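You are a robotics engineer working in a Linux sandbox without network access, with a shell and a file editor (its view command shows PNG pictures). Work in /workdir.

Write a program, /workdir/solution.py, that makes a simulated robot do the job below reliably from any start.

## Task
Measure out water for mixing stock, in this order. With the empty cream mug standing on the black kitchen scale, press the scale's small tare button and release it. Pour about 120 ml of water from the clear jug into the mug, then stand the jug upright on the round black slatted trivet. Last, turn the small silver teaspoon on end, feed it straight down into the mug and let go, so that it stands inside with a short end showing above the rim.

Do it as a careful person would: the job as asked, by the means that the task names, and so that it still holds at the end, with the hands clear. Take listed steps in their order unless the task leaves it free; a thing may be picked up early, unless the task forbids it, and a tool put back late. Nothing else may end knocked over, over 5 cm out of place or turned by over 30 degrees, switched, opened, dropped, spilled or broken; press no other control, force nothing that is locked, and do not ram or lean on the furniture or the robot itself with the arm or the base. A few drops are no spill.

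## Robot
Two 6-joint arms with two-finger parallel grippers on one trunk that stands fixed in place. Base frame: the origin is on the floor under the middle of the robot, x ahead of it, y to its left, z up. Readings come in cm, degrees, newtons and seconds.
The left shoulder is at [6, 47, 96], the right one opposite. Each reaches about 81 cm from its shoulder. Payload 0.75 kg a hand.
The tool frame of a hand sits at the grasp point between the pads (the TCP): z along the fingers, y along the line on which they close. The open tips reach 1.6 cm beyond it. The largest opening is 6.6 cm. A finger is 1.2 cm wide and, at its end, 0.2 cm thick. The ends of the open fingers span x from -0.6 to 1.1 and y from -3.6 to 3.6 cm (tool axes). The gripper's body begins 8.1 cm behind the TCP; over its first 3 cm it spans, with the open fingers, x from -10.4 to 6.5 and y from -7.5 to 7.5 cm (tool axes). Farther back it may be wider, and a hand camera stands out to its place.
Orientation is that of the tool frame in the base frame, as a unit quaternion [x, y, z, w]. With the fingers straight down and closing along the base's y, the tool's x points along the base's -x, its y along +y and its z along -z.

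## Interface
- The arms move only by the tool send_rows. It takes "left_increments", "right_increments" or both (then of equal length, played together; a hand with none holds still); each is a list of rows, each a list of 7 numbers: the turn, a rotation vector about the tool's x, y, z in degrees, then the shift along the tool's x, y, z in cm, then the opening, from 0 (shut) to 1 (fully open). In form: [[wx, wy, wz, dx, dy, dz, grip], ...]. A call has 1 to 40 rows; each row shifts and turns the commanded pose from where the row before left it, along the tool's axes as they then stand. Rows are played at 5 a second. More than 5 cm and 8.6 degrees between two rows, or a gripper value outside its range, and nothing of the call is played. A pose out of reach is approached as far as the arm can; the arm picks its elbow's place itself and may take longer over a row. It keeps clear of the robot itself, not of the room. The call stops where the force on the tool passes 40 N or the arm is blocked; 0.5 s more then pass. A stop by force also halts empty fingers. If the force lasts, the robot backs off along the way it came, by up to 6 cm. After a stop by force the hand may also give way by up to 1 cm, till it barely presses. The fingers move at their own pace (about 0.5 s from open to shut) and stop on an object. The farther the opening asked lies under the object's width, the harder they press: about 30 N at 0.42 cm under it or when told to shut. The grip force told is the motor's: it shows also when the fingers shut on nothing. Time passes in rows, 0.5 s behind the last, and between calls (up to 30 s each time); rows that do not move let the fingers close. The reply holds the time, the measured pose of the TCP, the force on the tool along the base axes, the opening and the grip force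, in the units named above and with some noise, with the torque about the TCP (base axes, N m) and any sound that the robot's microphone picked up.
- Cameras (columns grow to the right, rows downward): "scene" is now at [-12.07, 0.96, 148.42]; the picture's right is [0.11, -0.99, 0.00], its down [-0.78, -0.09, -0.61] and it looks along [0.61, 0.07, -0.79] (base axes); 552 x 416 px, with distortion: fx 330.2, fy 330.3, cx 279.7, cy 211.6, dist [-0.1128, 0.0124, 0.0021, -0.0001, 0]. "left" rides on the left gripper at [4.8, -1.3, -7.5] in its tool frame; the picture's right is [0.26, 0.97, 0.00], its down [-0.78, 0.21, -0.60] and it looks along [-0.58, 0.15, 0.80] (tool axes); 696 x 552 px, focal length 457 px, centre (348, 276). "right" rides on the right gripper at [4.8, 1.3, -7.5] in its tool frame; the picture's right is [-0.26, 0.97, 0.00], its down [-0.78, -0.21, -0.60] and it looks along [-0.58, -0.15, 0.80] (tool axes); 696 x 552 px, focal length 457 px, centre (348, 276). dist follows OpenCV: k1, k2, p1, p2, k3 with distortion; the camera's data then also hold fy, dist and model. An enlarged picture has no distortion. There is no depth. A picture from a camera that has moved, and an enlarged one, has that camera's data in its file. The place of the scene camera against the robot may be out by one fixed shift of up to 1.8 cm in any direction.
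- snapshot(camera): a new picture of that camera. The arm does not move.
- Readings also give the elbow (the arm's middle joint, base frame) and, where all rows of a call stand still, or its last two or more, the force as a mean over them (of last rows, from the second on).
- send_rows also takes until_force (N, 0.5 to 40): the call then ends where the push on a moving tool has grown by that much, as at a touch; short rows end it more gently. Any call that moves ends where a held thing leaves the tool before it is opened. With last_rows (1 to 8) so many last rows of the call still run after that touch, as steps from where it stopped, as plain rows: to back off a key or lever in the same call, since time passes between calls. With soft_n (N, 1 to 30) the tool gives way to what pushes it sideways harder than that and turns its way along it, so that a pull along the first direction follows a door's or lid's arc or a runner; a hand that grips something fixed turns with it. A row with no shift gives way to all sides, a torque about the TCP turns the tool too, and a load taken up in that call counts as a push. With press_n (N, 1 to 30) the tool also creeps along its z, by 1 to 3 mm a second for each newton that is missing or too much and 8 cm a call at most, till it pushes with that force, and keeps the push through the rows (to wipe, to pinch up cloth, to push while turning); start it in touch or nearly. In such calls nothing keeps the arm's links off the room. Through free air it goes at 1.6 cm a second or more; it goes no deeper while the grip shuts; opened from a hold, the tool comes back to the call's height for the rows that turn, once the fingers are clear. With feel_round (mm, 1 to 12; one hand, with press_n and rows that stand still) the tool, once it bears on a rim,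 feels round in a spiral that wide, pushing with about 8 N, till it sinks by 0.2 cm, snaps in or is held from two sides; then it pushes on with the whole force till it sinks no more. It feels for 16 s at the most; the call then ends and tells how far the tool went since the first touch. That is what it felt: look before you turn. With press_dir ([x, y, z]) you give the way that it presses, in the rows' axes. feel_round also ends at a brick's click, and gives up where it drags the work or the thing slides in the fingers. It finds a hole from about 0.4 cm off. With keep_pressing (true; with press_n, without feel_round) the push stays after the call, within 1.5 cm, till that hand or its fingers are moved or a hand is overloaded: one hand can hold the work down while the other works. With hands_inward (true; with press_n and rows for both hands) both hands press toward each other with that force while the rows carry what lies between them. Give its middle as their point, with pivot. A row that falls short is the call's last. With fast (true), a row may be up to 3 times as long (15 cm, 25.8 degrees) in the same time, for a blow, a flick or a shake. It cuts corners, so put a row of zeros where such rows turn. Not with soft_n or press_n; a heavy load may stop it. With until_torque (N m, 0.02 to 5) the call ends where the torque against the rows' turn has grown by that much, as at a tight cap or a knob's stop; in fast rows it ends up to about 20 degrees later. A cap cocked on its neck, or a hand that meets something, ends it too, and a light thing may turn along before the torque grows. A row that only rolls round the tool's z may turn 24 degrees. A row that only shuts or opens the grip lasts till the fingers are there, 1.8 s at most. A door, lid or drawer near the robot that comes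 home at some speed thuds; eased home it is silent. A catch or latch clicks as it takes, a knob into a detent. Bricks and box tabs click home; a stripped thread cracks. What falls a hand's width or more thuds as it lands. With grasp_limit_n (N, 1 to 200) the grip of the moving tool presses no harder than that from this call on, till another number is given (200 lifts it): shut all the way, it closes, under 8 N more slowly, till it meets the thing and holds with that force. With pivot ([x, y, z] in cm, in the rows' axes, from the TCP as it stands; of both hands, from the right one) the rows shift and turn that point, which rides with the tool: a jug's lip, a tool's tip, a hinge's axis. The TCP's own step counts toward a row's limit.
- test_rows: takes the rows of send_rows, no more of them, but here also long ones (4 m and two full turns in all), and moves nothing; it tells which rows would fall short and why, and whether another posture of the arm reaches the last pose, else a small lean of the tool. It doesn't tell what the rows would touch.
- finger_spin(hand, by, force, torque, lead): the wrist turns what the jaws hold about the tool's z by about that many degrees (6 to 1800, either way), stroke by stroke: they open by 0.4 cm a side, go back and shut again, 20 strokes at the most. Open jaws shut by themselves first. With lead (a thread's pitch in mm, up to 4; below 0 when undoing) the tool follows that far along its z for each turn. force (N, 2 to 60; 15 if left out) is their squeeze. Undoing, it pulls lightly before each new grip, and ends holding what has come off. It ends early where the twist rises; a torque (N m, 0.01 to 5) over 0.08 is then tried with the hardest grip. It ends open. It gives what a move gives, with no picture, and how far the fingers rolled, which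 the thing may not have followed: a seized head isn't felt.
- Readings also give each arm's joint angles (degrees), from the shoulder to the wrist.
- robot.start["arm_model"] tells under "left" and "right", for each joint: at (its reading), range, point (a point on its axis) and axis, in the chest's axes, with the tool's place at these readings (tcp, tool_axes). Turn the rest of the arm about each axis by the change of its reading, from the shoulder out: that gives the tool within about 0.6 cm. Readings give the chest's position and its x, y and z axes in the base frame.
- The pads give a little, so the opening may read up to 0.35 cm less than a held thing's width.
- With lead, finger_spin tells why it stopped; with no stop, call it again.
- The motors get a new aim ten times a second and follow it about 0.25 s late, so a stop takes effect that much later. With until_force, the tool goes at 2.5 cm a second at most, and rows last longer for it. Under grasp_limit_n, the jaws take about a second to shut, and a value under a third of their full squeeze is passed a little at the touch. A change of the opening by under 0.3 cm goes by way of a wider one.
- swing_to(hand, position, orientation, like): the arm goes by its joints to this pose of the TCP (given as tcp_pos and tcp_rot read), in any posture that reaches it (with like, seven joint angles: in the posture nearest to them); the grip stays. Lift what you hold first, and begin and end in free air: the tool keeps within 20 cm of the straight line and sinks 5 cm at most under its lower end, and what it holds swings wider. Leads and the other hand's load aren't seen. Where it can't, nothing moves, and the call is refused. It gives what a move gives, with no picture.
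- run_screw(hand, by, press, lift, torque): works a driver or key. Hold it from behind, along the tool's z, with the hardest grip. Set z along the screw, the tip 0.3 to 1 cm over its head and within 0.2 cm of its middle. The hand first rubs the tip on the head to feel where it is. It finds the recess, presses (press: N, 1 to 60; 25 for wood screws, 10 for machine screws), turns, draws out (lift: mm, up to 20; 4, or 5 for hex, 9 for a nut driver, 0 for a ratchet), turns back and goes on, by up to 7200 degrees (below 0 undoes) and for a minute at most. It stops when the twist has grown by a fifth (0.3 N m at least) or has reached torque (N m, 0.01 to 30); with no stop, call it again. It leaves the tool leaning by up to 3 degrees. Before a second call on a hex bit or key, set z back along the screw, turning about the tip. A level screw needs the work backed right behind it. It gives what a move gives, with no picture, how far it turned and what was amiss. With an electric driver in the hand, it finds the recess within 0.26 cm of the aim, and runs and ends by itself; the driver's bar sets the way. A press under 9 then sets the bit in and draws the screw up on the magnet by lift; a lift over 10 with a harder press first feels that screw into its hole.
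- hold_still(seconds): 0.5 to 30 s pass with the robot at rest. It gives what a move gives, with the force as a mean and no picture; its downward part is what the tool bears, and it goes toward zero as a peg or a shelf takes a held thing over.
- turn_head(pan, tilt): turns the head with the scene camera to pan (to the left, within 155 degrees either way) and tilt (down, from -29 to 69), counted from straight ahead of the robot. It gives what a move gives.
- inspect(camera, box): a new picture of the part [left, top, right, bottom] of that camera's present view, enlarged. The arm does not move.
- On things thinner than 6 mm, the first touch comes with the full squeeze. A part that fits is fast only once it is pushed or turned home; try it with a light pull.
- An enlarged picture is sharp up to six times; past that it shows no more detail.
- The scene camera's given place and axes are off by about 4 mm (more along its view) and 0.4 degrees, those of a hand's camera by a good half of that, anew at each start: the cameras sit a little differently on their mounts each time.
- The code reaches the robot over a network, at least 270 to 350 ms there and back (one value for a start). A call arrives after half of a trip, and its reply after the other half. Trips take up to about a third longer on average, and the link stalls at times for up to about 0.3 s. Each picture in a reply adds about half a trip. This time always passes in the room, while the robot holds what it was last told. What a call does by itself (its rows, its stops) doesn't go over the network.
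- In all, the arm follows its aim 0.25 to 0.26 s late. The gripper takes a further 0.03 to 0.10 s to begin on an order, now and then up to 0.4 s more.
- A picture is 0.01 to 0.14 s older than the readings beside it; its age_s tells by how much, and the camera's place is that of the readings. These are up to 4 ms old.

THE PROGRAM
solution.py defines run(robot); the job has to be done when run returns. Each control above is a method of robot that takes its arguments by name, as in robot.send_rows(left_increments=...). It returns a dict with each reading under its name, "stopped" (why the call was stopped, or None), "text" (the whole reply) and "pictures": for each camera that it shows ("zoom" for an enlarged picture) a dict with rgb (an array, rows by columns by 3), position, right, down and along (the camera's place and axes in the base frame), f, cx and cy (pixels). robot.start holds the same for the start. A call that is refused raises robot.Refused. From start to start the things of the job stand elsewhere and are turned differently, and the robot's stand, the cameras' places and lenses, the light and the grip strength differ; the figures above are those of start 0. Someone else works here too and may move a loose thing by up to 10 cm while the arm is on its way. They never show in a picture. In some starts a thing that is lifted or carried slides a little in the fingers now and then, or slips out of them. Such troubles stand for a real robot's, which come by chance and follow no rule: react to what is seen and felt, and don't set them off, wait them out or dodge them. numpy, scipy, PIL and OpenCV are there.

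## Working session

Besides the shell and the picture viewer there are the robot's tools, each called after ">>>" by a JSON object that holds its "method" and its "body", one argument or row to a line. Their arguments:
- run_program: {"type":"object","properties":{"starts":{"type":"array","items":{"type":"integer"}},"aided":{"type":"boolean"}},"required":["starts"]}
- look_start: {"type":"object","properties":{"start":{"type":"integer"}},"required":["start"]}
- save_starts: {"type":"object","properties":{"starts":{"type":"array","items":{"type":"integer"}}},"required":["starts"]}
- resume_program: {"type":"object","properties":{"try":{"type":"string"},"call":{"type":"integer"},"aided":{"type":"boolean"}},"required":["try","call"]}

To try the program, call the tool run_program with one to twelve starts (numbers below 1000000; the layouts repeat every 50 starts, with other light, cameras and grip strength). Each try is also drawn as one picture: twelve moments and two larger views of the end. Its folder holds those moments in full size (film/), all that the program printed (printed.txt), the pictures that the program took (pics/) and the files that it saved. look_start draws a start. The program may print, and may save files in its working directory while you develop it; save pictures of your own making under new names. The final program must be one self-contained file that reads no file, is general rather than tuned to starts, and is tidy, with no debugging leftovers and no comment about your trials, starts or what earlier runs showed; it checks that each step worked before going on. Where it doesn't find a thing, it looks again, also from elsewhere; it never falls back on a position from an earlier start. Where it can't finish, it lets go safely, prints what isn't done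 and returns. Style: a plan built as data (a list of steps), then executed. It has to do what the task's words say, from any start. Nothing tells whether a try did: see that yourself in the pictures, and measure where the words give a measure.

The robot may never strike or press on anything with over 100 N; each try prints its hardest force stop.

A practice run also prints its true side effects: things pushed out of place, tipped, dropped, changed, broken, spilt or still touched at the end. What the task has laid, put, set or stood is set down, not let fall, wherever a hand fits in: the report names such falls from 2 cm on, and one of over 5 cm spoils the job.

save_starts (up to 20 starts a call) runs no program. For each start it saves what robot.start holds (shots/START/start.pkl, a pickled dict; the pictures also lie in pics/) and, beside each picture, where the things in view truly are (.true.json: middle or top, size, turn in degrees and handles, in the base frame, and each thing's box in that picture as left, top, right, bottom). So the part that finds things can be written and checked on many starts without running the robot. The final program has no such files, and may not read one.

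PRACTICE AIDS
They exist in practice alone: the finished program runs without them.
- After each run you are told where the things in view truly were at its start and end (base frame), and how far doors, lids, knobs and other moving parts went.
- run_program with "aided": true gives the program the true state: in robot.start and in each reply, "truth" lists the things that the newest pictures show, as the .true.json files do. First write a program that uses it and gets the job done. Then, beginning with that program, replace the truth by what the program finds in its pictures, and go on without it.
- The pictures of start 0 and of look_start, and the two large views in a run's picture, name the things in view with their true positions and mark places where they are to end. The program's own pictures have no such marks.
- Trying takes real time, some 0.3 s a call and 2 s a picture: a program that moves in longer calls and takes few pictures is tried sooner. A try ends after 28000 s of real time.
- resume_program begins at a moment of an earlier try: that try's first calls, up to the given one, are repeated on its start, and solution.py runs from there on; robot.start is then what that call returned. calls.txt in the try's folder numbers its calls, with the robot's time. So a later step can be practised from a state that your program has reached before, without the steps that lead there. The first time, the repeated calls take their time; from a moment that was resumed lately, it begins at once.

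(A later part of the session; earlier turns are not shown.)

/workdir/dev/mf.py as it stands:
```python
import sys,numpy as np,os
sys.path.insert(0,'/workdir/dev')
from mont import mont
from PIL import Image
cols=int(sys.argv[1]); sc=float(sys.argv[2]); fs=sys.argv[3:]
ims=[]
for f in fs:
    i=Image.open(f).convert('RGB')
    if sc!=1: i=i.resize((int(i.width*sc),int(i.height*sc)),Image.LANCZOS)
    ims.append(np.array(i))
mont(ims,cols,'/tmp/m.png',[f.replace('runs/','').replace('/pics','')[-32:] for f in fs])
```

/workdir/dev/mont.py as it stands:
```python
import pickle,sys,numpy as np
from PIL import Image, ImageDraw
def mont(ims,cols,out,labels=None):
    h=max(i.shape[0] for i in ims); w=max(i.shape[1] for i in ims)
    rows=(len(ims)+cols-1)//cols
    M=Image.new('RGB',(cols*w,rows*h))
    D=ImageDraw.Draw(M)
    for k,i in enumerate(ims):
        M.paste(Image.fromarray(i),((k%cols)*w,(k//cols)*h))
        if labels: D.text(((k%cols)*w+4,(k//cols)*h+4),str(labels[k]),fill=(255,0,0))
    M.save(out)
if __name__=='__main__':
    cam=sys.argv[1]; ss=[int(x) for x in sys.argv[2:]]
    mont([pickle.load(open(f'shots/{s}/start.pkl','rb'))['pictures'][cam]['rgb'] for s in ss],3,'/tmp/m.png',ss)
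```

```bash
cd /workdir; python3 dev/mf.py 3 0.95 runs/024_start35/fit012_jug.jpg runs/024_start35/fit013_jug.jpg runs/024_start35/fit015_jug.jpg runs/024_start25/fit012_jug.jpg runs/024_start25/fit013_jug.jpg runs/024_start25/fit015_jug.jpg; for d in runs/024_start*; do echo -n "$d: "; awk '/=== lift/{f=1} /=== pour/{f=0} f' $d/log.txt | grep -E "right rows" | tail -2 | head -1 | cut -c14-150; done
```

```text
runs/024_start12:  right rows 3 pos [30.85, -36.43, 93.73] F [-1.6, -2.5, 0.6] w 0.61 q [66.8, -6.9, 0.0, 158.7, -89.0, 69.5, 149.8]  
runs/024_start16:  right rows 3 pos [33.95, -36.08, 95.18] F [-6.3, -3.6, 4.7] w 0.64 q [59.1, -6.6, 0.0, 153.2, -91.5, 66.9, 147.2]  
runs/024_start20:  right rows 3 pos [43.24, -21.08, 95.79] F [-1.1, -0.6, 4.9] w 0.54 q [46.6, 6.6, 0.0, 135.9, -137.1, 42.9, 156.1]  
runs/024_start25:  right rows 3 pos [35.44, -29.79, 94.17] F [-4.6, -8.2, 2.6] w 0.48 q [63.5, 4.8, 0.0, 142.3, -89.8, 69.1, 146.5]  
runs/024_start31:  right rows 3 pos [35.04, -39.37, 93.88] F [-9.6, -6.9, 3.8] w 0.46 q [46.1, -10.7, 0.0, 161.0, -110.3, 56.6, 152.6]  
runs/024_start32:  right rows 3 pos [25.24, -27.03, 92.98] F [-2.2, -0.8, 8.7] w 0.46 q [87.0, 4.9, 0.0, 141.8, -68.0, 78.7, 144.5]  
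runs/024_start33:  right rows 3 pos [28.18, -25.43, 94.0] F [-1.7, 0.8, 4.7] w 0.48 q [81.9, 6.7, 0.0, 139.6, -75.9, 77.7, 145.1]  
runs/024_start34:  right rows 3 pos [35.07, -26.76, 93.39] F [-3.6, -1.4, 3.4] w 0.59 q [66.7, 9.2, 0.0, 136.5, -85.0, 70.2, 145.5]  
runs/024_start35:  right rows 3 pos [30.59, -30.47, 96.67] F [-7.8, -4.9, 32.3] w 1.06 q [74.0, -3.7, 0.0, 146.1, -80.1, 75.9, 145.3]  
runs/024_start36:  right rows 3 pos [30.65, -30.74, 93.59] F [-3.9, -0.9, 8.9] w 0.49 q [72.4, -1.8, 0.0, 150.7, -85.5, 69.1, 148.8]  
runs/024_start37:  right rows 3 pos [41.49, -28.09, 95.66] F [-7.4, -9.3, 3.2] w 0.85 q [55.6, 11.6, 0.0, 126.5, -85.7, 69.2, 130.6]  
runs/024_start39:  right rows 3 pos [40.54, -27.7, 94.29] F [-7.3, -5.5, 2.7] w 0.48 q [54.2, 6.7, 0.0, 137.0, -100.3, 58.2, 140.7]  
```

View /tmp/m.png

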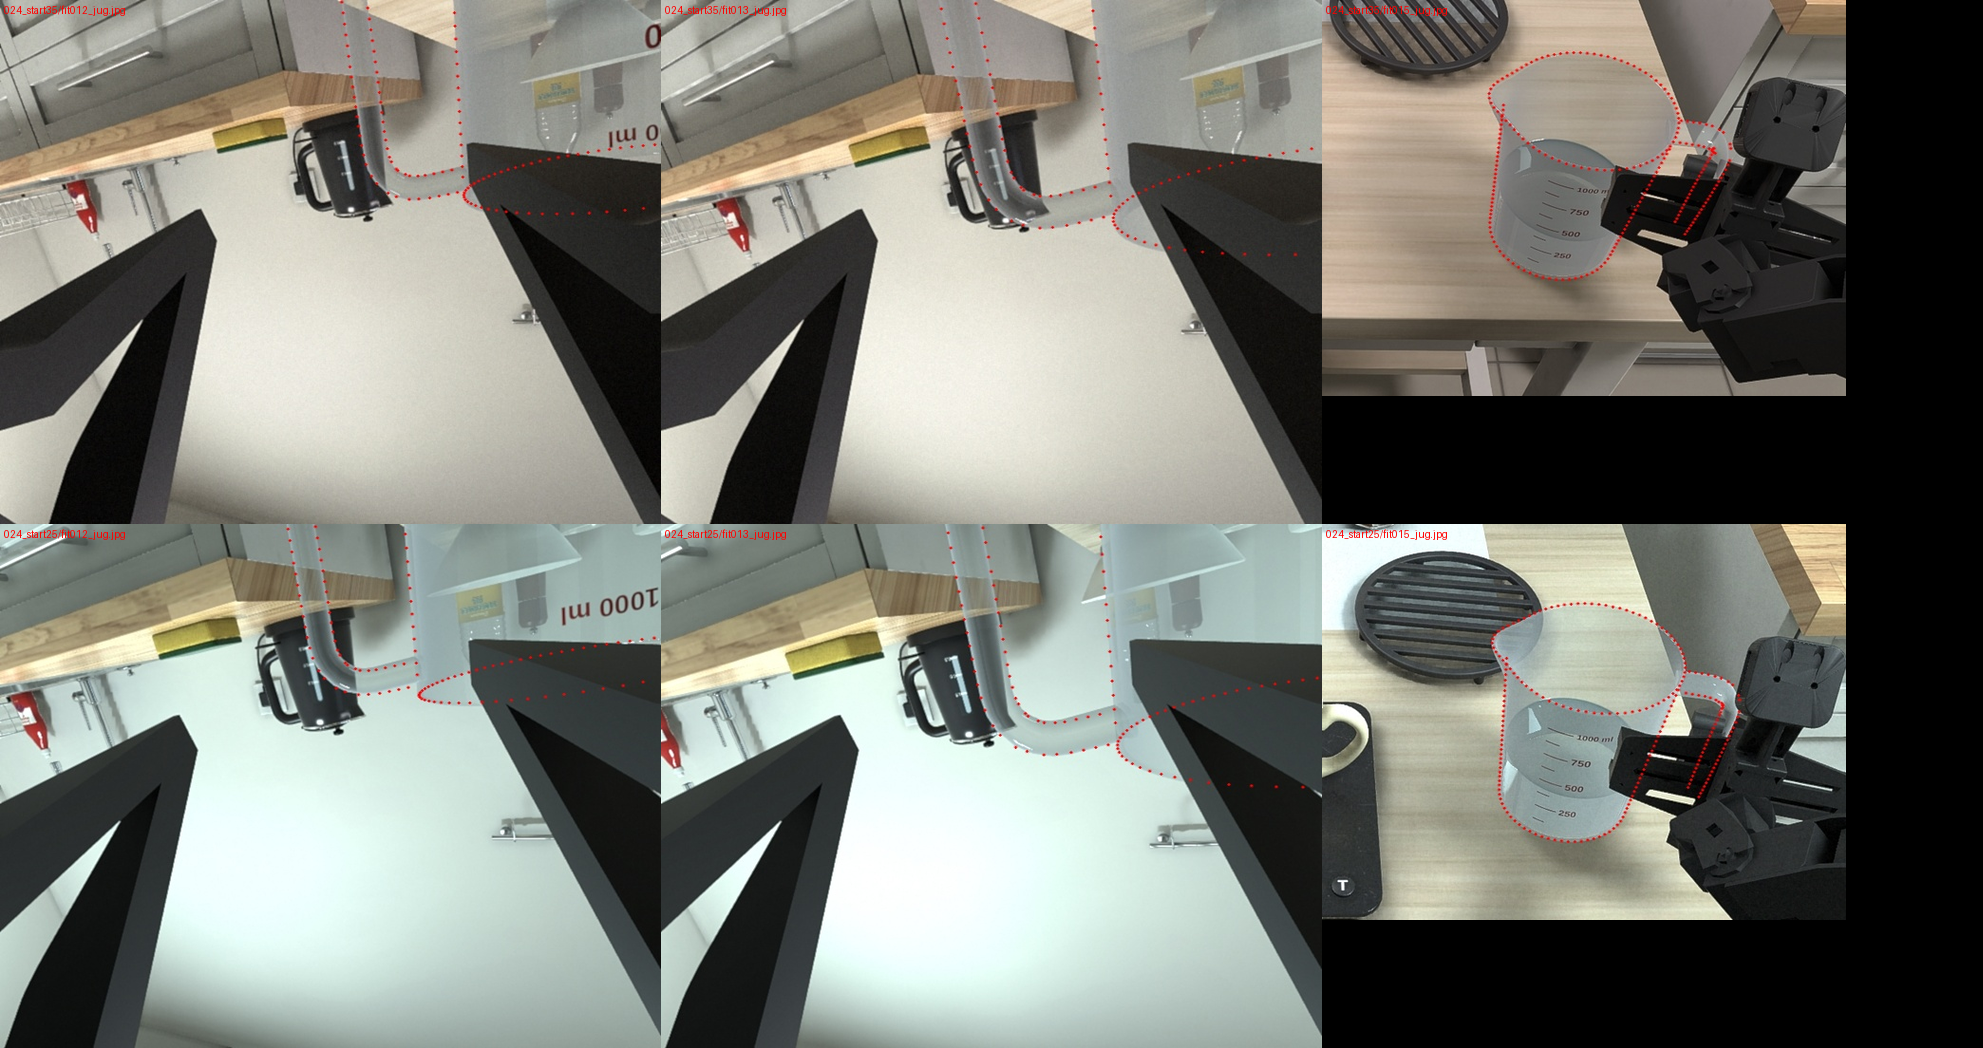

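```bash
cd /workdir; cat > dev/t8.py <<'P'
import re,glob,sys,numpy as np
np.set_printoptions(precision=1,suppress=True)
for d in sorted(sum([glob.glob(f'runs/{r}_start*') for r in sys.argv[1:]],[])):
    L=open(d+'/log.txt').read()
    if '=== pour' not in L: continue
    L=L[:L.index('=== pour')]; L=L[L.rindex('=== lift'):].split('\n')
    T=[(np.array(eval(m[1])),float(m[2]),int(m[3]),np.array(m[0].split(),float)) for l in L for m in re.findall(r'ctr \[([^]]*)\] \| water jug:(\[[^]]*\]) yaw (\S+) tilt (\d+)',l)]
    R=[(np.array(eval(m[0])),np.array(eval(m[1])),float(m[2])) for l in L for m in re.findall(r'pos (\[[^]]*\]) F (\[[^]]*\]) w (\S+)',l)]
    if len(T)<3: continue
    print(d[5:].ljust(12),'hand err',T[1][3]-T[1][0],'jug moved',T[-1][0]-T[1][0],'tool moved',R[-1][0]-R[-2][0],'dyaw',T[-1][1]-T[1][1],'tilt',T[-1][2],'w',R[-2][2],R[-1][2],'Fz',R[-3][1][2])
P
python3 dev/t8.py 013 014 024
```

```text
013_start11  hand err [ 0.1 -1.1 -0.3] jug moved [-0.5 -0.6  1.9] tool moved [-0.2 -0.5  2.2] dyaw 2.0 tilt 4 w 0.48 0.42 Fz 5.0
013_start12  hand err [-0.7  0.7 -0.6] jug moved [-0.3 -0.7  1.7] tool moved [-0.2 -0.6  2.3] dyaw 1.0 tilt 4 w 0.55 0.55 Fz 6.6
013_start13  hand err [ 1.2 -0.7  0.7] jug moved [ 0.  -1.2  1.9] tool moved [-0.3 -0.9  2.2] dyaw 1.0 tilt 3 w 0.58 0.58 Fz 5.4
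013_start15  hand err [ 1.8 -3.3  0.1] jug moved [-0.5 -1.2  1.4] tool moved [-0.2 -0.7  1.7] dyaw 0.0 tilt 5 w 0.46 0.42 Fz 5.7
013_start16  hand err [0.2 1.2 1.1] jug moved [-0.1 -0.5  1.9] tool moved [-0.3 -0.7  2.8] dyaw -1.0 tilt 3 w 0.53 0.85 Fz 3.0
013_start17  hand err [ 0.9 -1.1  0.2] jug moved [-0.1 -0.9  1.3] tool moved [-0.2 -0.7  1.7] dyaw 1.0 tilt 5 w 0.47 0.42 Fz 6.6
013_start18  hand err [ 1.4 -1.2  0.9] jug moved [-0.1 -1.   1.7] tool moved [-0.2 -0.7  1.9] dyaw 1.0 tilt 3 w 0.49 0.49 Fz 6.4
013_start19  hand err [1.  0.  1.4] jug moved [ 0.  -0.8  1.9] tool moved [-0.1 -0.6  2.4] dyaw 2.0 tilt 4 w 0.55 0.52 Fz 6.1
013_start20  hand err [0.9 0.1 1.4] jug moved [-0.2 -1.   1.9] tool moved [ 0.  -0.8  2.1] dyaw 1.0 tilt 3 w 0.5 0.5 Fz -4.8
013_start21  hand err [-0.3  2.4  1.4] jug moved [ 0.3 -0.8  1.2] tool moved [-0.1 -0.6  1.9] dyaw 0.0 tilt 5 w 0.66 0.66 Fz 3.7
013_start22  hand err [ 0.  -0.7  0.3] jug moved [-0.9 -0.6  1.7] tool moved [-0.2 -0.5  2.3] dyaw 2.0 tilt 4 w 0.53 0.45 Fz 3.7
013_start5   hand err [-1.5  0.5 -1.1] jug moved [-0.4 -0.2  1.2] tool moved [-0.2 -0.1  1.8] dyaw 2.0 tilt 4 w 0.58 0.58 Fz 3.4
014_start19  hand err [1.  0.1 1.3] jug moved [ 0.2 -0.9  1.9] tool moved [-0.2 -0.7  2.3] dyaw 2.0 tilt 4 w 0.55 0.55 Fz 6.5
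014_start23  hand err [-0.7  1.7  0.6] jug moved [ 0.6 -0.4  1.7] tool moved [ 0.1 -0.6  2.2] dyaw -2.0 tilt 3 w 0.58 0.58 Fz 4.3
014_start24  hand err [ 0.1 -1.7 -0.7] jug moved [-0.6 -0.9  1.4] tool moved [-0.2 -0.6  1.8] dyaw 1.0 tilt 5 w 0.46 0.41 Fz 7.1
014_start25  hand err [-0.1  0.1  0. ] jug moved [-0.3 -0.4  2.1] tool moved [-0.1 -0.4  2.5] dyaw 1.0 tilt 4 w 0.51 0.48 Fz -0.7
014_start26  hand err [ 0.1 -0.1  0.1] jug moved [-0.3 -0.6  1.6] tool moved [-0.1 -0.5  2. ] dyaw 0.0 tilt 4 w 0.57 0.55 Fz 3.9
014_start27  hand err [-1.5  0.3 -0.8] jug moved [-0.1 -0.6  1.2] tool moved [-0.1 -0.6  1.8] dyaw 3.0 tilt 4 w 0.62 0.6 Fz 4.2
014_start28  hand err [ 0.5 -0.9 -0.1] jug moved [ 0.1 -0.9  2. ] tool moved [-0.2 -0.6  2.4] dyaw 1.0 tilt 5 w 0.46 0.38 Fz -0.4
014_start29  hand err [0.  2.5 1.4] jug moved [ 1.6 -1.   2.1] tool moved [-0.1 -0.8  2.4] dyaw -2.0 tilt 2 w 1.02 0.98 Fz 5.4
014_start3   hand err [ 1.3 -1.   1.3] jug moved [-0.5 -0.9  2.1] tool moved [-0.2 -0.6  2.2] dyaw 0.0 tilt 4 w 0.48 0.44 Fz 2.6
014_start30  hand err [ 0.5 -1.1  0. ] jug moved [-0.1 -0.7  1.2] tool moved [-0.1 -0.5  1.4] dyaw 0.0 tilt 4 w 0.44 0.44 Fz 4.4
014_start7   hand err [ 0.4 -0.3  1.1] jug moved [-0.5 -0.4  2. ] tool moved [-0.2 -0.4  2.4] dyaw 2.0 tilt 3 w 0.52 0.52 Fz 3.6
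024_start12  hand err [-0.7  0.6 -0.6] jug moved [ 1.  -1.2  2.1] tool moved [-0.2 -0.7  2.6] dyaw 0.0 tilt 3 w 0.61 0.61 Fz 1.5
024_start16  hand err [0.3 1.2 1.1] jug moved [ 1.  -1.2  1.8] tool moved [-0.3 -0.9  2.3] dyaw 0.0 tilt 3 w 0.64 0.63 Fz 1.8
024_start20  hand err [1.  0.  1.4] jug moved [ 0.6 -0.7  1.1] tool moved [ 0.  -0.7  1. ] dyaw 2.0 tilt 5 w 0.54 0.5 Fz 6.6
024_start25  hand err [-0.2  0.2  0. ] jug moved [ 0.4 -0.8  2.1] tool moved [-0.1 -0.6  2.5] dyaw 0.0 tilt 4 w 0.48 0.44 Fz 1.9
024_start31  hand err [-0.2 -0.7 -0.3] jug moved [-0.1 -0.8  1.9] tool moved [-0.3 -0.7  2.2] dyaw 1.0 tilt 5 w 0.46 0.43 Fz 3.4
024_start32  hand err [-0.8 -1.7 -1.7] jug moved [ 0.  -1.3  1.5] tool moved [-0.1 -0.6  2.1] dyaw 0.0 tilt 5 w 0.46 0.38 Fz 7.2
024_start33  hand err [ 0.  -0.3 -0.3] jug moved [ 0.5 -1.1  1.7] tool moved [-0.1 -0.7  2.2] dyaw 1.0 tilt 5 w 0.48 0.44 Fz 5.7
024_start34  hand err [-0.6  0.3 -0.6] jug moved [ 0.9 -0.9  1.4] tool moved [-0.2 -0.7  2. ] dyaw 3.0 tilt 4 w 0.59 0.59 Fz 5.1
024_start35  hand err [1.1 1.9 1.9] jug moved [ 2.3 -1.4  0.5] tool moved [-0.2 -1.   1.1] dyaw 2.0 tilt 4 w 1.06 0.97 Fz 31.7
024_start36  hand err [ 0.2 -2.  -0.5] jug moved [ 0.3 -1.5  1.7] tool moved [-0.2 -0.8  2.1] dyaw 0.0 tilt 4 w 0.49 0.43 Fz 7.4
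024_start37  hand err [-0.1  1.7  1. ] jug moved [ 0.8 -0.9  0.8] tool moved [-0.2 -0.5  1.9] dyaw 0.0 tilt 7 w 0.85 0.94 Fz 1.2
024_start39  hand err [ 0.4 -1.4 -0.3] jug moved [ 0.7 -1.   1.2] tool moved [-0.  -0.5  1.4] dyaw -2.0 tilt 3 w 0.48 0.44 Fz 3.5
```

```bash
cd /workdir && wc -l src/* && cat src/00_head.py src/10_geom.py src/20_view.py src/30_shapes.py
```

```text
   18 src/00_head.py
   72 src/10_geom.py
  153 src/20_view.py
  131 src/30_shapes.py
  201 src/40_arm.py
   43 src/50_cell.py
  146 src/60_find.py
  437 src/70_job.py
   48 src/80_plan.py
 1249 total
"""Tares the scale, pours 120 ml into the mug, stands the jug on the trivet and the teaspoon in the mug.

Things are found by fitting their outlines to edges in the pictures. Frames are 4 x 4 matrices in the base
frame; lengths are in cm and angles in degrees.
"""
import re
from collections import Counter, namedtuple
from functools import cached_property
from itertools import product

import cv2
import numpy as np
from scipy.spatial.transform import Rotation


class Trouble(Exception):
    """A step did not work out."""

# ---------------------------------------------------------------- frames


def shift(x=0.0, y=0.0, z=0.0):
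    frame = np.eye(4)
    frame[:3, 3] = x, y, z
    return frame


def turn(vector):
    """The frame turned by a rotation vector given in degrees."""
    frame = np.eye(4)
    frame[:3, :3] = cv2.Rodrigues(np.radians(np.asarray(vector, float)))[0]
    return frame


def turn_x(angle):
    return turn([angle, 0, 0])


def turn_y(angle):
    return turn([0, angle, 0])


def turn_z(angle):
    return turn([0, 0, angle])


def place(frame):
    return frame[:3, 3]


def carry(frame, points):
    return np.asarray(points, float) @ frame[:3, :3].T + place(frame)


def inverse(frame):
    return np.linalg.inv(frame)


def turn_between(first, second):
    """The rotation vector, in the first frame's axes, that leads to the second."""
    return Rotation.from_matrix(first[:3, :3].T @ second[:3, :3]).as_rotvec(degrees=True)


def distance(first, second):
    return float(np.linalg.norm(place(first) - place(second)))


def heading(frame):
    return float(np.degrees(np.arctan2(frame[1, 0], frame[0, 0])))


def lean(frame):
    return float(np.degrees(np.arccos(np.clip(frame[2, 2], -1, 1))))


def wrap(angle):
    return (angle + 180.0) % 360.0 - 180.0


def unit(vectors):
    return vectors / (np.linalg.norm(vectors, axis=-1, keepdims=True) + 1e-9)


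def between(first, second, step, swing):
    """Frames on the straight way to the second, at most step cm and swing degrees apart."""
    vector = turn_between(first, second)
    count = int(np.ceil(max(distance(first, second) / step, np.linalg.norm(vector) / swing, 1)))
    way = place(second) - place(first)
    return [shift(*(way * k / count)) @ first @ turn(vector * k / count) for k in range(1, count + 1)]

# ---------------------------------------------------------------- pictures

COLOUR_PLANES = np.float32([[0.33, -0.75, 0.9], [0.33, -0.75, -0.9], [0.33, 1.5, 0.0]])


class View:
    """A picture with its camera; hulls are the robot's parts that may hide things in it."""

    def __init__(self, picture, hulls=()):
        self.rgb = np.asarray(picture["rgb"])
        self.size = np.array(self.rgb.shape[1::-1])
        self.eye = np.asarray(picture["position"], float)
        self.axes = np.array([picture["right"], picture["down"], picture["along"]], float)
        self.focal = np.array([picture["f"], picture.get("fy", picture["f"])])
        self.centre = np.array([picture["cx"], picture["cy"]]) - 0.5
        self.dist = picture.get("dist")
        self.hulls = hulls
        self.fields = {}

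    def project(self, points):
        local = (np.asarray(points, float) - self.eye) @ self.axes.T
        flat = local[..., :2] / np.maximum(local[..., 2:], 0.5)
        if self.dist is not None:
            square = np.minimum((flat**2).sum(-1, keepdims=True), 2.5)
            flat = flat * (1 + self.dist[0] * square + self.dist[1] * square**2)
        return flat * self.focal + self.centre

    def on_level(self, pixels, height):
        """Where the rays through these pixels of an undistorted picture meet a level plane."""
        flat = (np.asarray(pixels, float) - self.centre) / self.focal
        rays = flat @ self.axes[:2] + self.axes[2]
        return self.eye + rays * (height - self.eye[2]) / rays[..., 2:]

    def pixels_per_cm(self, point):
        return self.focal[0] / max((np.asarray(point) - self.eye) @ self.axes[2], 1.0)

    @staticmethod
    def sample(image, pixels):
        grid = np.clip(pixels, -1e4, 1e4).astype(np.float32)
        return cv2.remap(image, grid[..., 0], grid[..., 1], cv2.INTER_LINEAR)

    def flattened(self, frame, length, width, cell):
        """The frame's xy plane as seen from above: rows run along its x and columns along its y."""
        rows, columns = np.meshgrid(np.arange(cell - length, length, 2 * cell) / 2,
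                                    np.arange(cell - width, width, 2 * cell) / 2, indexing="ij")
        points = carry(frame, np.dstack([rows, columns, 0 * rows]))
        return self.sample(self.rgb, self.project(points)).astype(np.float32), points

    @cached_property
    def open_part(self):
        """1 where the picture is neither its border nor covered by the robot."""
        mask = np.zeros(self.rgb.shape[:2], np.uint8)
        mask[3:-3, 3:-3] = 1
        for hull in self.hulls:
            ahead = hull[(hull - self.eye) @ self.axes[2] > 1.0]
            if len(ahead) > 3:
                corners = cv2.convexHull(np.clip(self.project(ahead), -1e4, 1e4).astype(np.int32))
                cv2.fillConvexPoly(mask, corners, 0)
        return cv2.erode(mask, np.ones((9, 9), np.uint8)).astype(np.float32)

    @cached_property
    def edges(self):
        """Thin edges as doubled-angle vectors; faint and strong edges come out nearly equally long."""
        planes = cv2.GaussianBlur(self.rgb.astype(np.float32), (0, 0), 1.0) @ COLOUR_PLANES
        across = cv2.Sobel(planes, cv2.CV_32F, 1, 0, scale=0.125)
        down = cv2.Sobel(planes, cv2.CV_32F, 0, 1, scale=0.125)
        doubled = np.dstack([(across**2 - down**2).sum(2), 2 * (across * down).sum(2)])
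        power = np.hypot(doubled[..., 0], doubled[..., 1])
        angle = np.arctan2(doubled[..., 1], doubled[..., 0]) / 2
        grid = np.dstack(np.meshgrid(np.arange(self.size[0]), np.arange(self.size[1])))
        normal = np.dstack([np.cos(angle), np.sin(angle)])
        crest = (power >= self.sample(power, grid + normal)) & (power > self.sample(power, grid - normal))
        floor = 4 * np.median(power) + 0.5
        return (doubled * (crest * self.open_part / (power + floor))[..., None]).astype(np.float32)

    def agreement(self, pixels, normals, blur):
        """About 1 where an edge with that normal lies within blur pixels, 0 or less where none does."""
        if blur not in self.fields:
            self.fields[blur] = cv2.GaussianBlur(self.edges, (0, 0), blur) * np.float32(2.5 * blur)
        field = self.sample(self.fields[blur], pixels)
        cosine, sine = normals[..., 0], normals[..., 1]
        along = field[..., 0] * (cosine**2 - sine**2) + field[..., 1] * 2 * cosine * sine
        askew = field[..., 1] * (cosine**2 - sine**2) - field[..., 0] * 2 * cosine * sine
        return np.clip(along - 0.7 * np.abs(askew), -0.15, 1.0)

    def trace(self, points, tangents):
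        """Pixels and picture normals of points on curves."""
        pixels = self.project(points)
        along = unit(self.project(points + 0.05 * tangents) - pixels)
        return pixels, along[..., ::-1] * [1, -1]


def scan(view, outline, frames, blur, thin=1):
    """How well an outline, as it looks in the first frame, matches the picture in each of the frames."""
    points, tangents = (part[::thin] for part in outline(carry(inverse(frames[0]), view.eye)))
    scores = []
    for first in range(0, len(frames), 2000):
        turns, places = frames[first:first + 2000, :3, :3], frames[first:first + 2000, None, :3, 3]
        pixels, normals = view.trace(points @ turns.swapaxes(1, 2) + places, tangents @ turns.swapaxes(1, 2))
        seen = view.sample(view.open_part, pixels).sum(1)
        scores.append(view.agreement(pixels, normals, blur).sum(1) / np.maximum(seen, 0.4 * len(points)))
    return np.concatenate(scores)


def displaced(frame, pivot, changes):
    """The frame after each change: a turn about the pivot in degrees, then a shift, in base axes."""
    changes = np.atleast_2d(changes)
    moves = np.tile(np.eye(4), (len(changes), 1, 1))
    moves[:, :3, :3] = Rotation.from_rotvec(changes[:, :3], degrees=True).as_matrix()
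    moves[:, :3, 3] = pivot - moves[:, :3, :3] @ pivot + changes[:, 3:]
    return moves @ frame


def refine(view, outline, guess, pivot, spread, change, reach):
    """Pulls the outline onto the nearest edges, held to the guess by its spread; gives the change."""
    for window in np.geomspace(max(reach, 1.5), 1.5, 9):
        frame = displaced(guess, pivot, change)[0]
        points, tangents = outline(carry(inverse(frame), view.eye))
        points = carry(frame, points)
        pixels, normals = view.trace(points, tangents @ frame[:3, :3].T)
        steps = np.arange(-int(2.5 * window) - 1, int(2.5 * window) + 2)
        match = view.agreement(pixels[:, None] + steps[:, None] * normals[:, None], normals[:, None], 0.8)
        votes = np.maximum(match, 0)**2 * np.exp(-0.5 * (steps / window)**2)
        total = votes.sum(1) + 1e-6
        offsets = votes @ steps / total
        scatter = votes @ steps**2 / total - offsets**2
        weights = total / (total + 0.5) / (scatter + 0.3 * window**2 + 0.3 * offsets**2) / 6
        nudges = displaced(np.eye(4), pivot + change[3:], np.diag(0.01 * spread))
        slopes = np.array([((view.project(carry(nudge, points)) - pixels) * normals).sum(1) * 100
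                           for nudge in nudges])
        held = change / np.maximum(spread, 1e-9)
        change = change + spread * np.linalg.solve((slopes * weights) @ slopes.T + np.eye(6),
                                                   (slopes * weights) @ offsets - held)
    return change


def locate(view, outline, guess, spread, pivot=None):
    """The best fitting frame near the guess and its match; spread holds three angles and three lengths."""
    spread = np.asarray(spread, float)
    pivot = place(guess) if pivot is None else pivot
    random, seeds, fits = np.random.default_rng(0), np.zeros((1, 6)), []
    blur = float(np.clip(0.4 * view.pixels_per_cm(place(guess)), 4, 12))
    for width in (1.2, 0.45, 0.2):
        scaled = random.choice(seeds, 3000) + width * random.normal(size=(3000, 6)) * (spread > 0)
        scores = scan(view, outline, displaced(guess, pivot, scaled * spread), round(blur), thin=2)
        seeds = scaled[np.argsort(0.003 * (scaled**2).sum(1) - scores)[:80]]
        for seed in seeds[:4]:
            change = refine(view, outline, guess, pivot, spread, seed * spread, 1.5 * blur)
            frames = displaced(guess, pivot, change)
            match = scan(view, outline, frames, 1.5)[0]
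            fits.append((match - 0.003 * ((change / np.maximum(spread, 1e-9))**2).sum(), frames[0], match))
        blur /= 1.5
    return max(fits, key=lambda fit: fit[0])[1:]
# ---------------------------------------------------------------- shapes of the things
# An outline takes the eye's place in the thing's own frame and gives points and tangents of its edges.

TABLE = 85.0
JUG_RIM, JUG_FOOT, JUG_HEIGHT, JUG_SPOUT = 6.0, 5.0, 14.5, 1.15
JUG_LIP = np.array([-JUG_RIM - JUG_SPOUT, 0, JUG_HEIGHT])
JUG_HANDLE = np.array([[6.2, 13.45, 0.5, 1.0], [7.0, 13.45, 0.5, 1.0], [7.8, 13.45, 0.5, 1.0],
                       [8.6, 13.3, 0.52, 1.05], [9.3, 12.8, 0.55, 1.1], [9.65, 12.0, 0.55, 1.1],
                       [9.7, 11.0, 0.55, 1.1], [9.55, 8.0, 0.55, 1.1], [9.4, 5.0, 0.5, 1.0],
                       [9.3, 3.0, 0.45, 0.85]])
MUG_RADIUS, MUG_BORE, MUG_HEIGHT, MUG_FLOOR = 3.9, 3.45, 9.5, 0.7
MUG_HANDLE = np.array([[4.2, 7.8, 0.45, 0.65], [5.2, 8.2, 0.45, 0.65], [6.0, 7.9, 0.45, 0.65],
                       [6.8, 7.1, 0.45, 0.65], [7.15, 5.8, 0.45, 0.65], [6.95, 4.5, 0.45, 0.65],
                       [6.3, 3.3, 0.45, 0.65], [5.3, 2.3, 0.45, 0.65], [4.2, 1.8, 0.45, 0.65]])
SCALE_HEIGHT, SCALE_LENGTH, SCALE_WIDTH = 1.8, 22.0, 17.0
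MUG_ON_SCALE = shift(1.8, 0, SCALE_HEIGHT)
DISPLAY = shift(-8.6, 0, SCALE_HEIGHT + 0.05)
DISPLAY_HEIGHT, DISPLAY_WIDTH = 2.4, 6.0
BUTTON = shift(-8.6, -5.5, SCALE_HEIGHT + 0.3)
BUTTON_RADIUS = 0.85
TRIVET_RADIUS, TRIVET_HEIGHT = 9.0, 1.8
SPOON_TIP = np.array([7.0, 0, 1.1])
SPOON_BOWL, SPOON_BOWL_SIZE = np.array([4.7, 0, 1.15]), np.array([2.25, 1.45, 1.0])
SPOON_SHAPE = np.array([[-7.0, 0.1, 0.2], [-6.8, 0.38, 0.2], [-6.2, 0.46, 0.2], [-5.0, 0.44, 0.27],
                        [-3.0, 0.36, 0.55], [-1.0, 0.28, 0.9], [1.0, 0.21, 1.2], [2.35, 0.2, 1.3],
                        [2.6, 0.55, 1.25], [3.0, 1.0, 1.2], [3.6, 1.33, 1.18], [4.4, 1.45, 1.15],
                        [5.3, 1.33, 1.12], [6.2, 0.98, 1.1], [6.8, 0.5, 1.1], [7.0, 0.1, 1.1]])
FULL_TURN = np.arange(0, 361, 5.0)


def curve(points, spacing):
    """Evenly spaced rows along a chain of rows whose first three columns are a place, with its tangents."""
    points = np.asarray(points, float)
    run = np.concatenate([[0], np.cumsum(np.linalg.norm(np.diff(points[:, :3], axis=0), axis=1))])
    stops = np.linspace(0, run[-1], max(int(run[-1] / spacing), 1) + 1)
    even = np.column_stack([np.interp(stops, run, column) for column in points.T])
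    return (even[1:] + even[:-1]) / 2, unit(np.diff(even[:, :3], axis=0))


def ring(radius, height, angles):
    angles = np.radians(angles)
    return np.column_stack([radius * np.cos(angles), radius * np.sin(angles), height + 0 * angles])


def joined(*curves):
    return tuple(np.vstack(parts) for parts in zip(*curves))


def cone_edges(eye, foot, top, height, spacing):
    """The two flanks and the near side of the foot of an upright cone."""
    facing = np.degrees(np.arctan2(eye[1], eye[0]))
    half = np.degrees(np.arccos(np.clip((foot + (top - foot) * eye[2] / height) / np.hypot(*eye[:2]), -0.9, 0.98)))
    flanks = [curve(np.vstack([ring(foot, 0.3, [angle]), ring(top, height, [angle])]), spacing)
              for angle in (facing - half, facing + half)]
    return joined(*flanks, curve(ring(foot, 0.25, facing + np.linspace(-half, half, 24)), spacing))


def jug_body_outline(eye):
    return joined(curve(ring(JUG_RIM - 0.05, JUG_HEIGHT, FULL_TURN), 0.6),
                  cone_edges(eye, JUG_FOOT, JUG_RIM - 0.05, JUG_HEIGHT - 0.7, 0.6))


def handle_edges(eye, handle):
    """Both edges of a handle; each row of it holds a reach, a height, half the thickness and half the width."""
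    out, up, thick, wide = handle.T
    spine, tangents = curve(np.column_stack([out, 0 * out, up, thick, wide]), 0.4)
    across = np.cross(tangents, [0, 1, 0]) * spine[:, 3:4]
    sideways = np.array([0, 1, 0]) * spine[:, 4:5]
    outward = np.cross(tangents, eye - spine[:, :3])
    share = unit(np.column_stack([(across * outward).sum(1), (sideways * outward).sum(1)]))
    bulge = across * share[:, :1] + sideways * share[:, 1:]
    return joined((spine[:, :3] + bulge, tangents), (spine[:, :3] - bulge, tangents))


def jug_outline(eye):
    radius = JUG_RIM + JUG_SPOUT * np.exp(-((FULL_TURN - 180) / 19)**2)
    return joined(curve(ring(radius, JUG_HEIGHT - 0.05, FULL_TURN), 0.5),
                  cone_edges(eye, JUG_FOOT, JUG_RIM - 0.05, JUG_HEIGHT - 0.7, 0.5), handle_edges(eye, JUG_HANDLE))


def mug_outline(eye):
    return joined(curve(ring(MUG_RADIUS - 0.05, MUG_HEIGHT - 0.1, FULL_TURN), 0.5),
                  curve(ring(MUG_BORE, MUG_HEIGHT - 0.1, FULL_TURN), 0.5),
                  cone_edges(eye, MUG_RADIUS - 0.1, MUG_RADIUS, MUG_HEIGHT - 0.3, 0.5))


def mug_handle_outline(eye):
    return handle_edges(eye, MUG_HANDLE)


def trivet_outline(eye):
    return joined(curve(ring(TRIVET_RADIUS - 0.05, TRIVET_HEIGHT - 0.3, FULL_TURN), 0.6))


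def rectangle(frame, length, width, corner, spacing):
    x, y = length / 2, width / 2
    sides = [[(-x, corner - y, 0), (-x, y - corner, 0)], [(x, corner - y, 0), (x, y - corner, 0)],
             [(corner - x, -y, 0), (x - corner, -y, 0)], [(corner - x, y, 0), (x - corner, y, 0)]]
    return joined(*[curve(carry(frame, side), spacing) for side in sides])


def display_outline(eye):
    return rectangle(DISPLAY, DISPLAY_HEIGHT, DISPLAY_WIDTH, 0.1, 0.25)


def scale_outline(eye):
    return joined(display_outline(eye), rectangle(shift(z=SCALE_HEIGHT - 0.3), SCALE_LENGTH, SCALE_WIDTH, 2.0, 0.7))


def button_outline(eye):
    letter = [[(0.36, -0.36, 0), (0.36, 0.36, 0)], *[[(0.2, y, 0), (-0.4, y, 0)] for y in (0.09, -0.09)]]
    return joined(curve(carry(BUTTON, ring(BUTTON_RADIUS, 0, FULL_TURN)), 0.15),
                  *[curve(carry(BUTTON, stroke), 0.08) for stroke in letter])


def panel_outline(eye):
    return joined(scale_outline(eye), button_outline(eye))


def scale_and_mug_outline(eye):
    points, tangents = mug_outline(carry(inverse(MUG_ON_SCALE), eye))
    return joined(scale_outline(eye), (carry(MUG_ON_SCALE, points), tangents))


def spoon_outline(eye):
    """Both sides of handle and bowl, and the bowl's belly where it shows beyond the rim."""
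    towards = unit((eye - SPOON_BOWL) / SPOON_BOWL_SIZE)
    across = unit(np.cross(towards, [0, 0, 1]))
    below = np.cross(towards, across)
    belly = ring(1, 0, np.arange(10, 171, 10.0))[:, :2] @ [across, below] * SPOON_BOWL_SIZE + SPOON_BOWL
    return joined(curve(SPOON_SHAPE, 0.3), curve(SPOON_SHAPE * [1, -1, 1], 0.3), curve(belly, 0.4))
```

```bash
cd /workdir && cat src/40_arm.py src/50_cell.py
```

```text
# ---------------------------------------------------------------- arms

SHOULDERS = {"left": np.array([6.0, 47.0, 96.0]), "right": np.array([6.0, -47.0, 96.0])}
JOINT_SIGNS = {"left": np.array([-1, 1, 1, -1, 1, -1]), "right": np.ones(6)}
JOINT_LOW = np.array([-175.0, -104.0, 2.0, -175.0, 0.0, -175.0])
JOINT_HIGH = np.array([175.0, 70.0, 178.0, 175.0, 126.0, 175.0])
UPPER_ARM, FOREARM, HAND, ELBOW_OFFSET = 30.59, 30.0, 20.0, 11.25
FULL_OPENING = 6.6
FINGERTIP = 1.6
FINGERS_DOWN = turn_y(180)
TRAVEL_HEIGHT = TABLE + 18.5


def arm_frames(side, joints):
    """The frames of elbow and tool at these joint angles."""
    base, shoulder, elbow, roll, pitch, spin = joints
    upper = shift(*SHOULDERS[side]) @ turn_z(base) @ turn_y(shoulder + ELBOW_OFFSET) @ shift(z=UPPER_ARM)
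    lower = upper @ turn_y(elbow - ELBOW_OFFSET)
    return lower, lower @ shift(z=FOREARM) @ turn_z(roll) @ turn_y(pitch) @ turn_z(spin) @ shift(z=HAND)


def joints_for(side, tool, near=None):
    """Joint angles for a tool frame, counted on from those near; the elbow is stretched if it is too far."""
    wrist = carry(tool, [0, 0, -HAND]) - SHOULDERS[side]
    span = np.clip(np.linalg.norm(wrist), 1.0, UPPER_ARM + FOREARM)
    base = np.degrees(np.arctan2(wrist[1], wrist[0]))
    slope = np.degrees(np.arctan2(np.hypot(wrist[0], wrist[1]), wrist[2]))
    upper = slope - np.degrees(np.arccos(min(1, (UPPER_ARM**2 + span**2 - FOREARM**2) / (2 * UPPER_ARM * span))))
    lower = slope + np.degrees(np.arccos(min(1, (FOREARM**2 + span**2 - UPPER_ARM**2) / (2 * FOREARM * span))))
    rest = (turn_z(base) @ turn_y(lower)).T[:3, :3] @ tool[:3, :3]
    wrist_angles = np.degrees([np.arctan2(rest[1, 2], rest[0, 2]), np.arccos(np.clip(rest[2, 2], -1, 1)),
                               np.arctan2(rest[2, 1], -rest[2, 0])])
    joints = np.array([base, upper - ELBOW_OFFSET, lower - upper + ELBOW_OFFSET, *wrist_angles])
    return joints if near is None else near + wrap(joints - near)


def joint_room(side, way, joints=None):
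    """The least room, in degrees, to a joint's limit, a straight wrist or a stretched elbow on a way."""
    room = np.inf
    for tool in way:
        joints = joints_for(side, tool, joints)
        room = min(room, (joints - JOINT_LOW).min(), (JOINT_HIGH - joints).min(),
                   joints[4] - 8, (joints[2] - ELBOW_OFFSET - 8) / 2)
    return float(room)


def box(xs, ys, zs):
    return np.array([(x, y, z) for x in xs for y in ys for z in zs], float)


def finger_hulls(opening):
    """The corners of both fingers, in tool axes."""
    finger = np.vstack([box((-0.6, 0.8), (0, 0.2), (FINGERTIP,)), box((-3.0, 2.6), (0.3, 2.9), (-5.2,))])
    return [(finger + [0, opening / 2, 0]) * [1, side, 1] for side in (1, -1)]


def hand_hulls(opening):
    """The corners of the fingers, their rail, the two cameras and the wrist, in tool axes."""
    return finger_hulls(opening) + [box((-3.0, 3.0), (-7.5, 7.5), (-8.1, -11.0)),
                                    box((-3.0, 2.6), (-2.9 - opening / 2, 2.9 + opening / 2), (-5.2, -8.1)),
                                    box((3.0, 6.5), (-2.0, 2.0), (-7.0, -10.5)),
                                    box((-10.4, -3.0), (-2.2, 2.2), (-9.0, -13.0)),
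                                    box((-3.5, 3.5), (-3.0, 3.0), (-11.0, -23.0))]


def hand_points(opening):
    """Corners of the gripper and points halfway between them, in tool axes."""
    return np.vstack([np.unique(((hull[:, None] + hull) / 2).reshape(-1, 3), axis=0) for hull in hand_hulls(opening)])


def lift_needed(points, obstacles, gap):
    """How far points must rise to keep a gap from upright cylinders, each (middle, radius, top)."""
    lift = -np.inf
    for middle, radius, top in obstacles:
        beside = np.maximum(np.linalg.norm(points[:, :2] - middle[:2], axis=1) - radius, 0)
        near = beside < gap
        lift = (top + np.sqrt(gap**2 - beside[near]**2) - points[near, 2]).max(initial=lift)
    return float(lift)


def clearance(points, obstacles):
    """The least distance from points to the obstacles."""
    return min(np.hypot(np.maximum(np.linalg.norm(points[:, :2] - middle[:2], axis=1) - radius, 0),
                        np.maximum(points[:, 2] - top, 0)).min() for middle, radius, top in obstacles)


def level(top):
    """An obstacle that fills the room up to that height."""
    return np.zeros(3), np.inf, top


def hopping(way, points, obstacles, gap):
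    """The way, raised smoothly wherever points that ride on it would come too near an obstacle."""
    lifts = np.array([max(lift_needed(carry(frame, points), obstacles, gap), 0) for frame in way])
    index = np.arange(len(way))
    lifts = (lifts - 1.2 * np.abs(index[:, None] - index)).max(1)
    return [shift(z=lift) @ frame for lift, frame in zip(lifts, way)]


class Arm:
    """One arm. Moves are counted from the measured pose, so the arm's lag never makes it overshoot."""

    def __init__(self, cell, side):
        self.cell, self.side = cell, side
        self.opening = self.width

    def reading(self, name):
        return self.cell.readings[f"{self.side}_{name}"]

    @property
    def tool(self):
        frame = shift(*self.reading("tcp_pos"))
        frame[:3, :3] = Rotation.from_quat(self.reading("tcp_rot")).as_matrix()
        return frame

    @property
    def joints(self):
        return np.delete(self.reading("joint angles"), 2) * JOINT_SIGNS[self.side]

    @property
    def width(self):
        return self.reading("width")

    def hulls(self):
        elbow, tool = arm_frames(self.side, self.joints)[0], self.tool
        limb = box((-3.5, 3.5), (-3.5, 3.5), (-3.5, 3.5))
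        ends = [SHOULDERS[self.side], place(elbow), carry(tool, [0, 0, -HAND])]
        links = [np.vstack([limb + first, limb + second]) for first, second in zip(ends, ends[1:])]
        return [carry(tool, hull) for hull in hand_hulls(self.width)] + links

    def play(self, way, **options):
        """Sends one row for each frame of the way; tells why the robot stopped, or None."""
        rows, last = [], self.tool
        grip = float(np.clip(self.opening / FULL_OPENING, 0, 1))
        for frame in way:
            rows.append([*map(float, turn_between(last, frame)), *map(float, place(inverse(last) @ frame)), grip])
            last = frame
        for first in range(0, len(rows), 40):
            rows_now = {f"{self.side}_increments": rows[first:first + 40]}
            stopped = self.cell.call("send_rows", **rows_now, **options)["stopped"]
            if stopped:
                return stopped
        return None

    def route(self, goals, step, swing):
        way = [self.tool]
        for goal in goals:
            way += between(way[-1], goal, step, swing)
        return way[1:]

    def move(self, *goals, step=2.5, swing=6.0):
        """Goes straight through the goals in free air."""
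        stopped = self.play(self.route(goals, step, swing))
        if stopped or distance(self.tool, goals[-1]) > 5:
            raise Trouble(f"the {self.side} arm did not get there: {stopped or 'out of reach'}")

    def settle(self, goal, within=0.2, tries=3, step=1.0, swing=3.0):
        """Goes to the goal and makes up for what the soft joints fall short by."""
        for _ in range(tries):
            if distance(self.tool, goal) < within and np.linalg.norm(turn_between(self.tool, goal)) < 4 * within:
                return
            self.move(goal, step=step, swing=swing)

    def travel(self, goal, load=None, obstacles=(level(TRAVEL_HEIGHT),), gap=1.0):
        """Goes to the goal joint by joint, above the obstacles, and then straight down to it."""
        points = hand_points(FULL_OPENING) if load is None else np.vstack([hand_points(self.width), load])
        start, end = (self.joints, joints_for(self.side, goal))
        count = int(np.abs(end - start).max() / 7) + 1
        way = [arm_frames(self.side, start + (end - start) * k / count)[1] for k in range(count + 1)]
        self.move(*hopping(way, points, obstacles, gap), goal, step=3.0, swing=8.0)

    def touch_down(self, newtons):
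        """Creeps straight down, by 2 cm or so, till the fingers bear on something with that force."""
        stopped = self.play([self.tool] * 20, press_n=newtons, press_dir=(-self.tool[2, :3]).tolist())
        if stopped:
            raise Trouble(f"the {self.side} arm was stopped: {stopped}")

    def stand_by(self):
        """Backs off along the fingers and a little upwards, and goes to wait beside the scene."""
        rest = shift(28, np.sign(SHOULDERS[self.side][1]) * 45, 117) @ FINGERS_DOWN
        try:
            if lift_needed(carry(self.tool, hand_points(self.width)), [level(TRAVEL_HEIGHT)], 1.0) > 0:
                self.move(shift(z=2.5) @ self.tool @ shift(z=-9), step=1.5)
            if distance(self.tool, rest) > 4:
                self.travel(rest)
        except Trouble:
            if place(self.tool)[2] < TRAVEL_HEIGHT:
                raise
            self.unfold(rest)

    def unfold(self, goal):
        """Has the robot find its own way to the goal, for an arm that is stuck above the things."""
        like = np.insert(joints_for(self.side, goal) * JOINT_SIGNS[self.side], 2, 0)
        self.cell.call("swing_to", hand=self.side, position=place(goal).tolist(),
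                       orientation=Rotation.from_matrix(goal[:3, :3]).as_quat().tolist(), like=like.tolist())

    def grip(self, opening, newtons=200):
        """Opens or shuts the fingers; a stop by force halts them, so they are then told once more."""
        self.opening = opening
        if self.play([self.tool] * 3, grasp_limit_n=newtons):
            self.play([self.tool] * 3)

# ---------------------------------------------------------------- the robot and its cameras

HEAD_POSES = [(0, 52), (14, 47), (-14, 57)]


class Cell:
    """The robot with its newest readings, its arms and its cameras."""

    def __init__(self, robot):
        self.robot, self.readings = robot, robot.start
        self.left, self.right = Arm(self, "left"), Arm(self, "right")
        self.eye_too_high = 0.0
        self.wide = None

    def call(self, name, **arguments):
        try:
            reply = getattr(self.robot, name)(**arguments)
        except self.robot.Refused as refusal:
            raise Trouble(f"{name} was refused: {refusal}") from refusal
        if "left_tcp_pos" in reply:
            self.readings = reply
        return reply

    def scene_view(self, picture):
        view = View(picture, self.left.hulls() + self.right.hulls())
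        view.eye = view.eye - [0, 0, self.eye_too_high]
        return view

    def overview(self, pan, tilt):
        self.call("turn_head", pan=pan, tilt=tilt)
        self.wide = self.scene_view(self.call("snapshot", camera="scene")["pictures"]["scene"])

    def zoom(self, point, radius):
        """An enlarged picture from the scene camera of what lies within the radius of the point."""
        reach = min(radius * self.wide.pixels_per_cm(point), self.wide.size[1] / 2 - 2) * np.array([4 / 3, 1])
        middle = np.clip(self.wide.project(point), reach, self.wide.size - reach)
        corners = [int(value) for value in (*(middle - reach), *(middle + reach))]
        return self.scene_view(self.call("inspect", camera="scene", box=corners)["pictures"]["zoom"])

    def hand_view(self, arm):
        picture = self.call("snapshot", camera=arm.side)["pictures"][arm.side]
        return View(picture, [carry(arm.tool, hull) for hull in finger_hulls(arm.width)])
```

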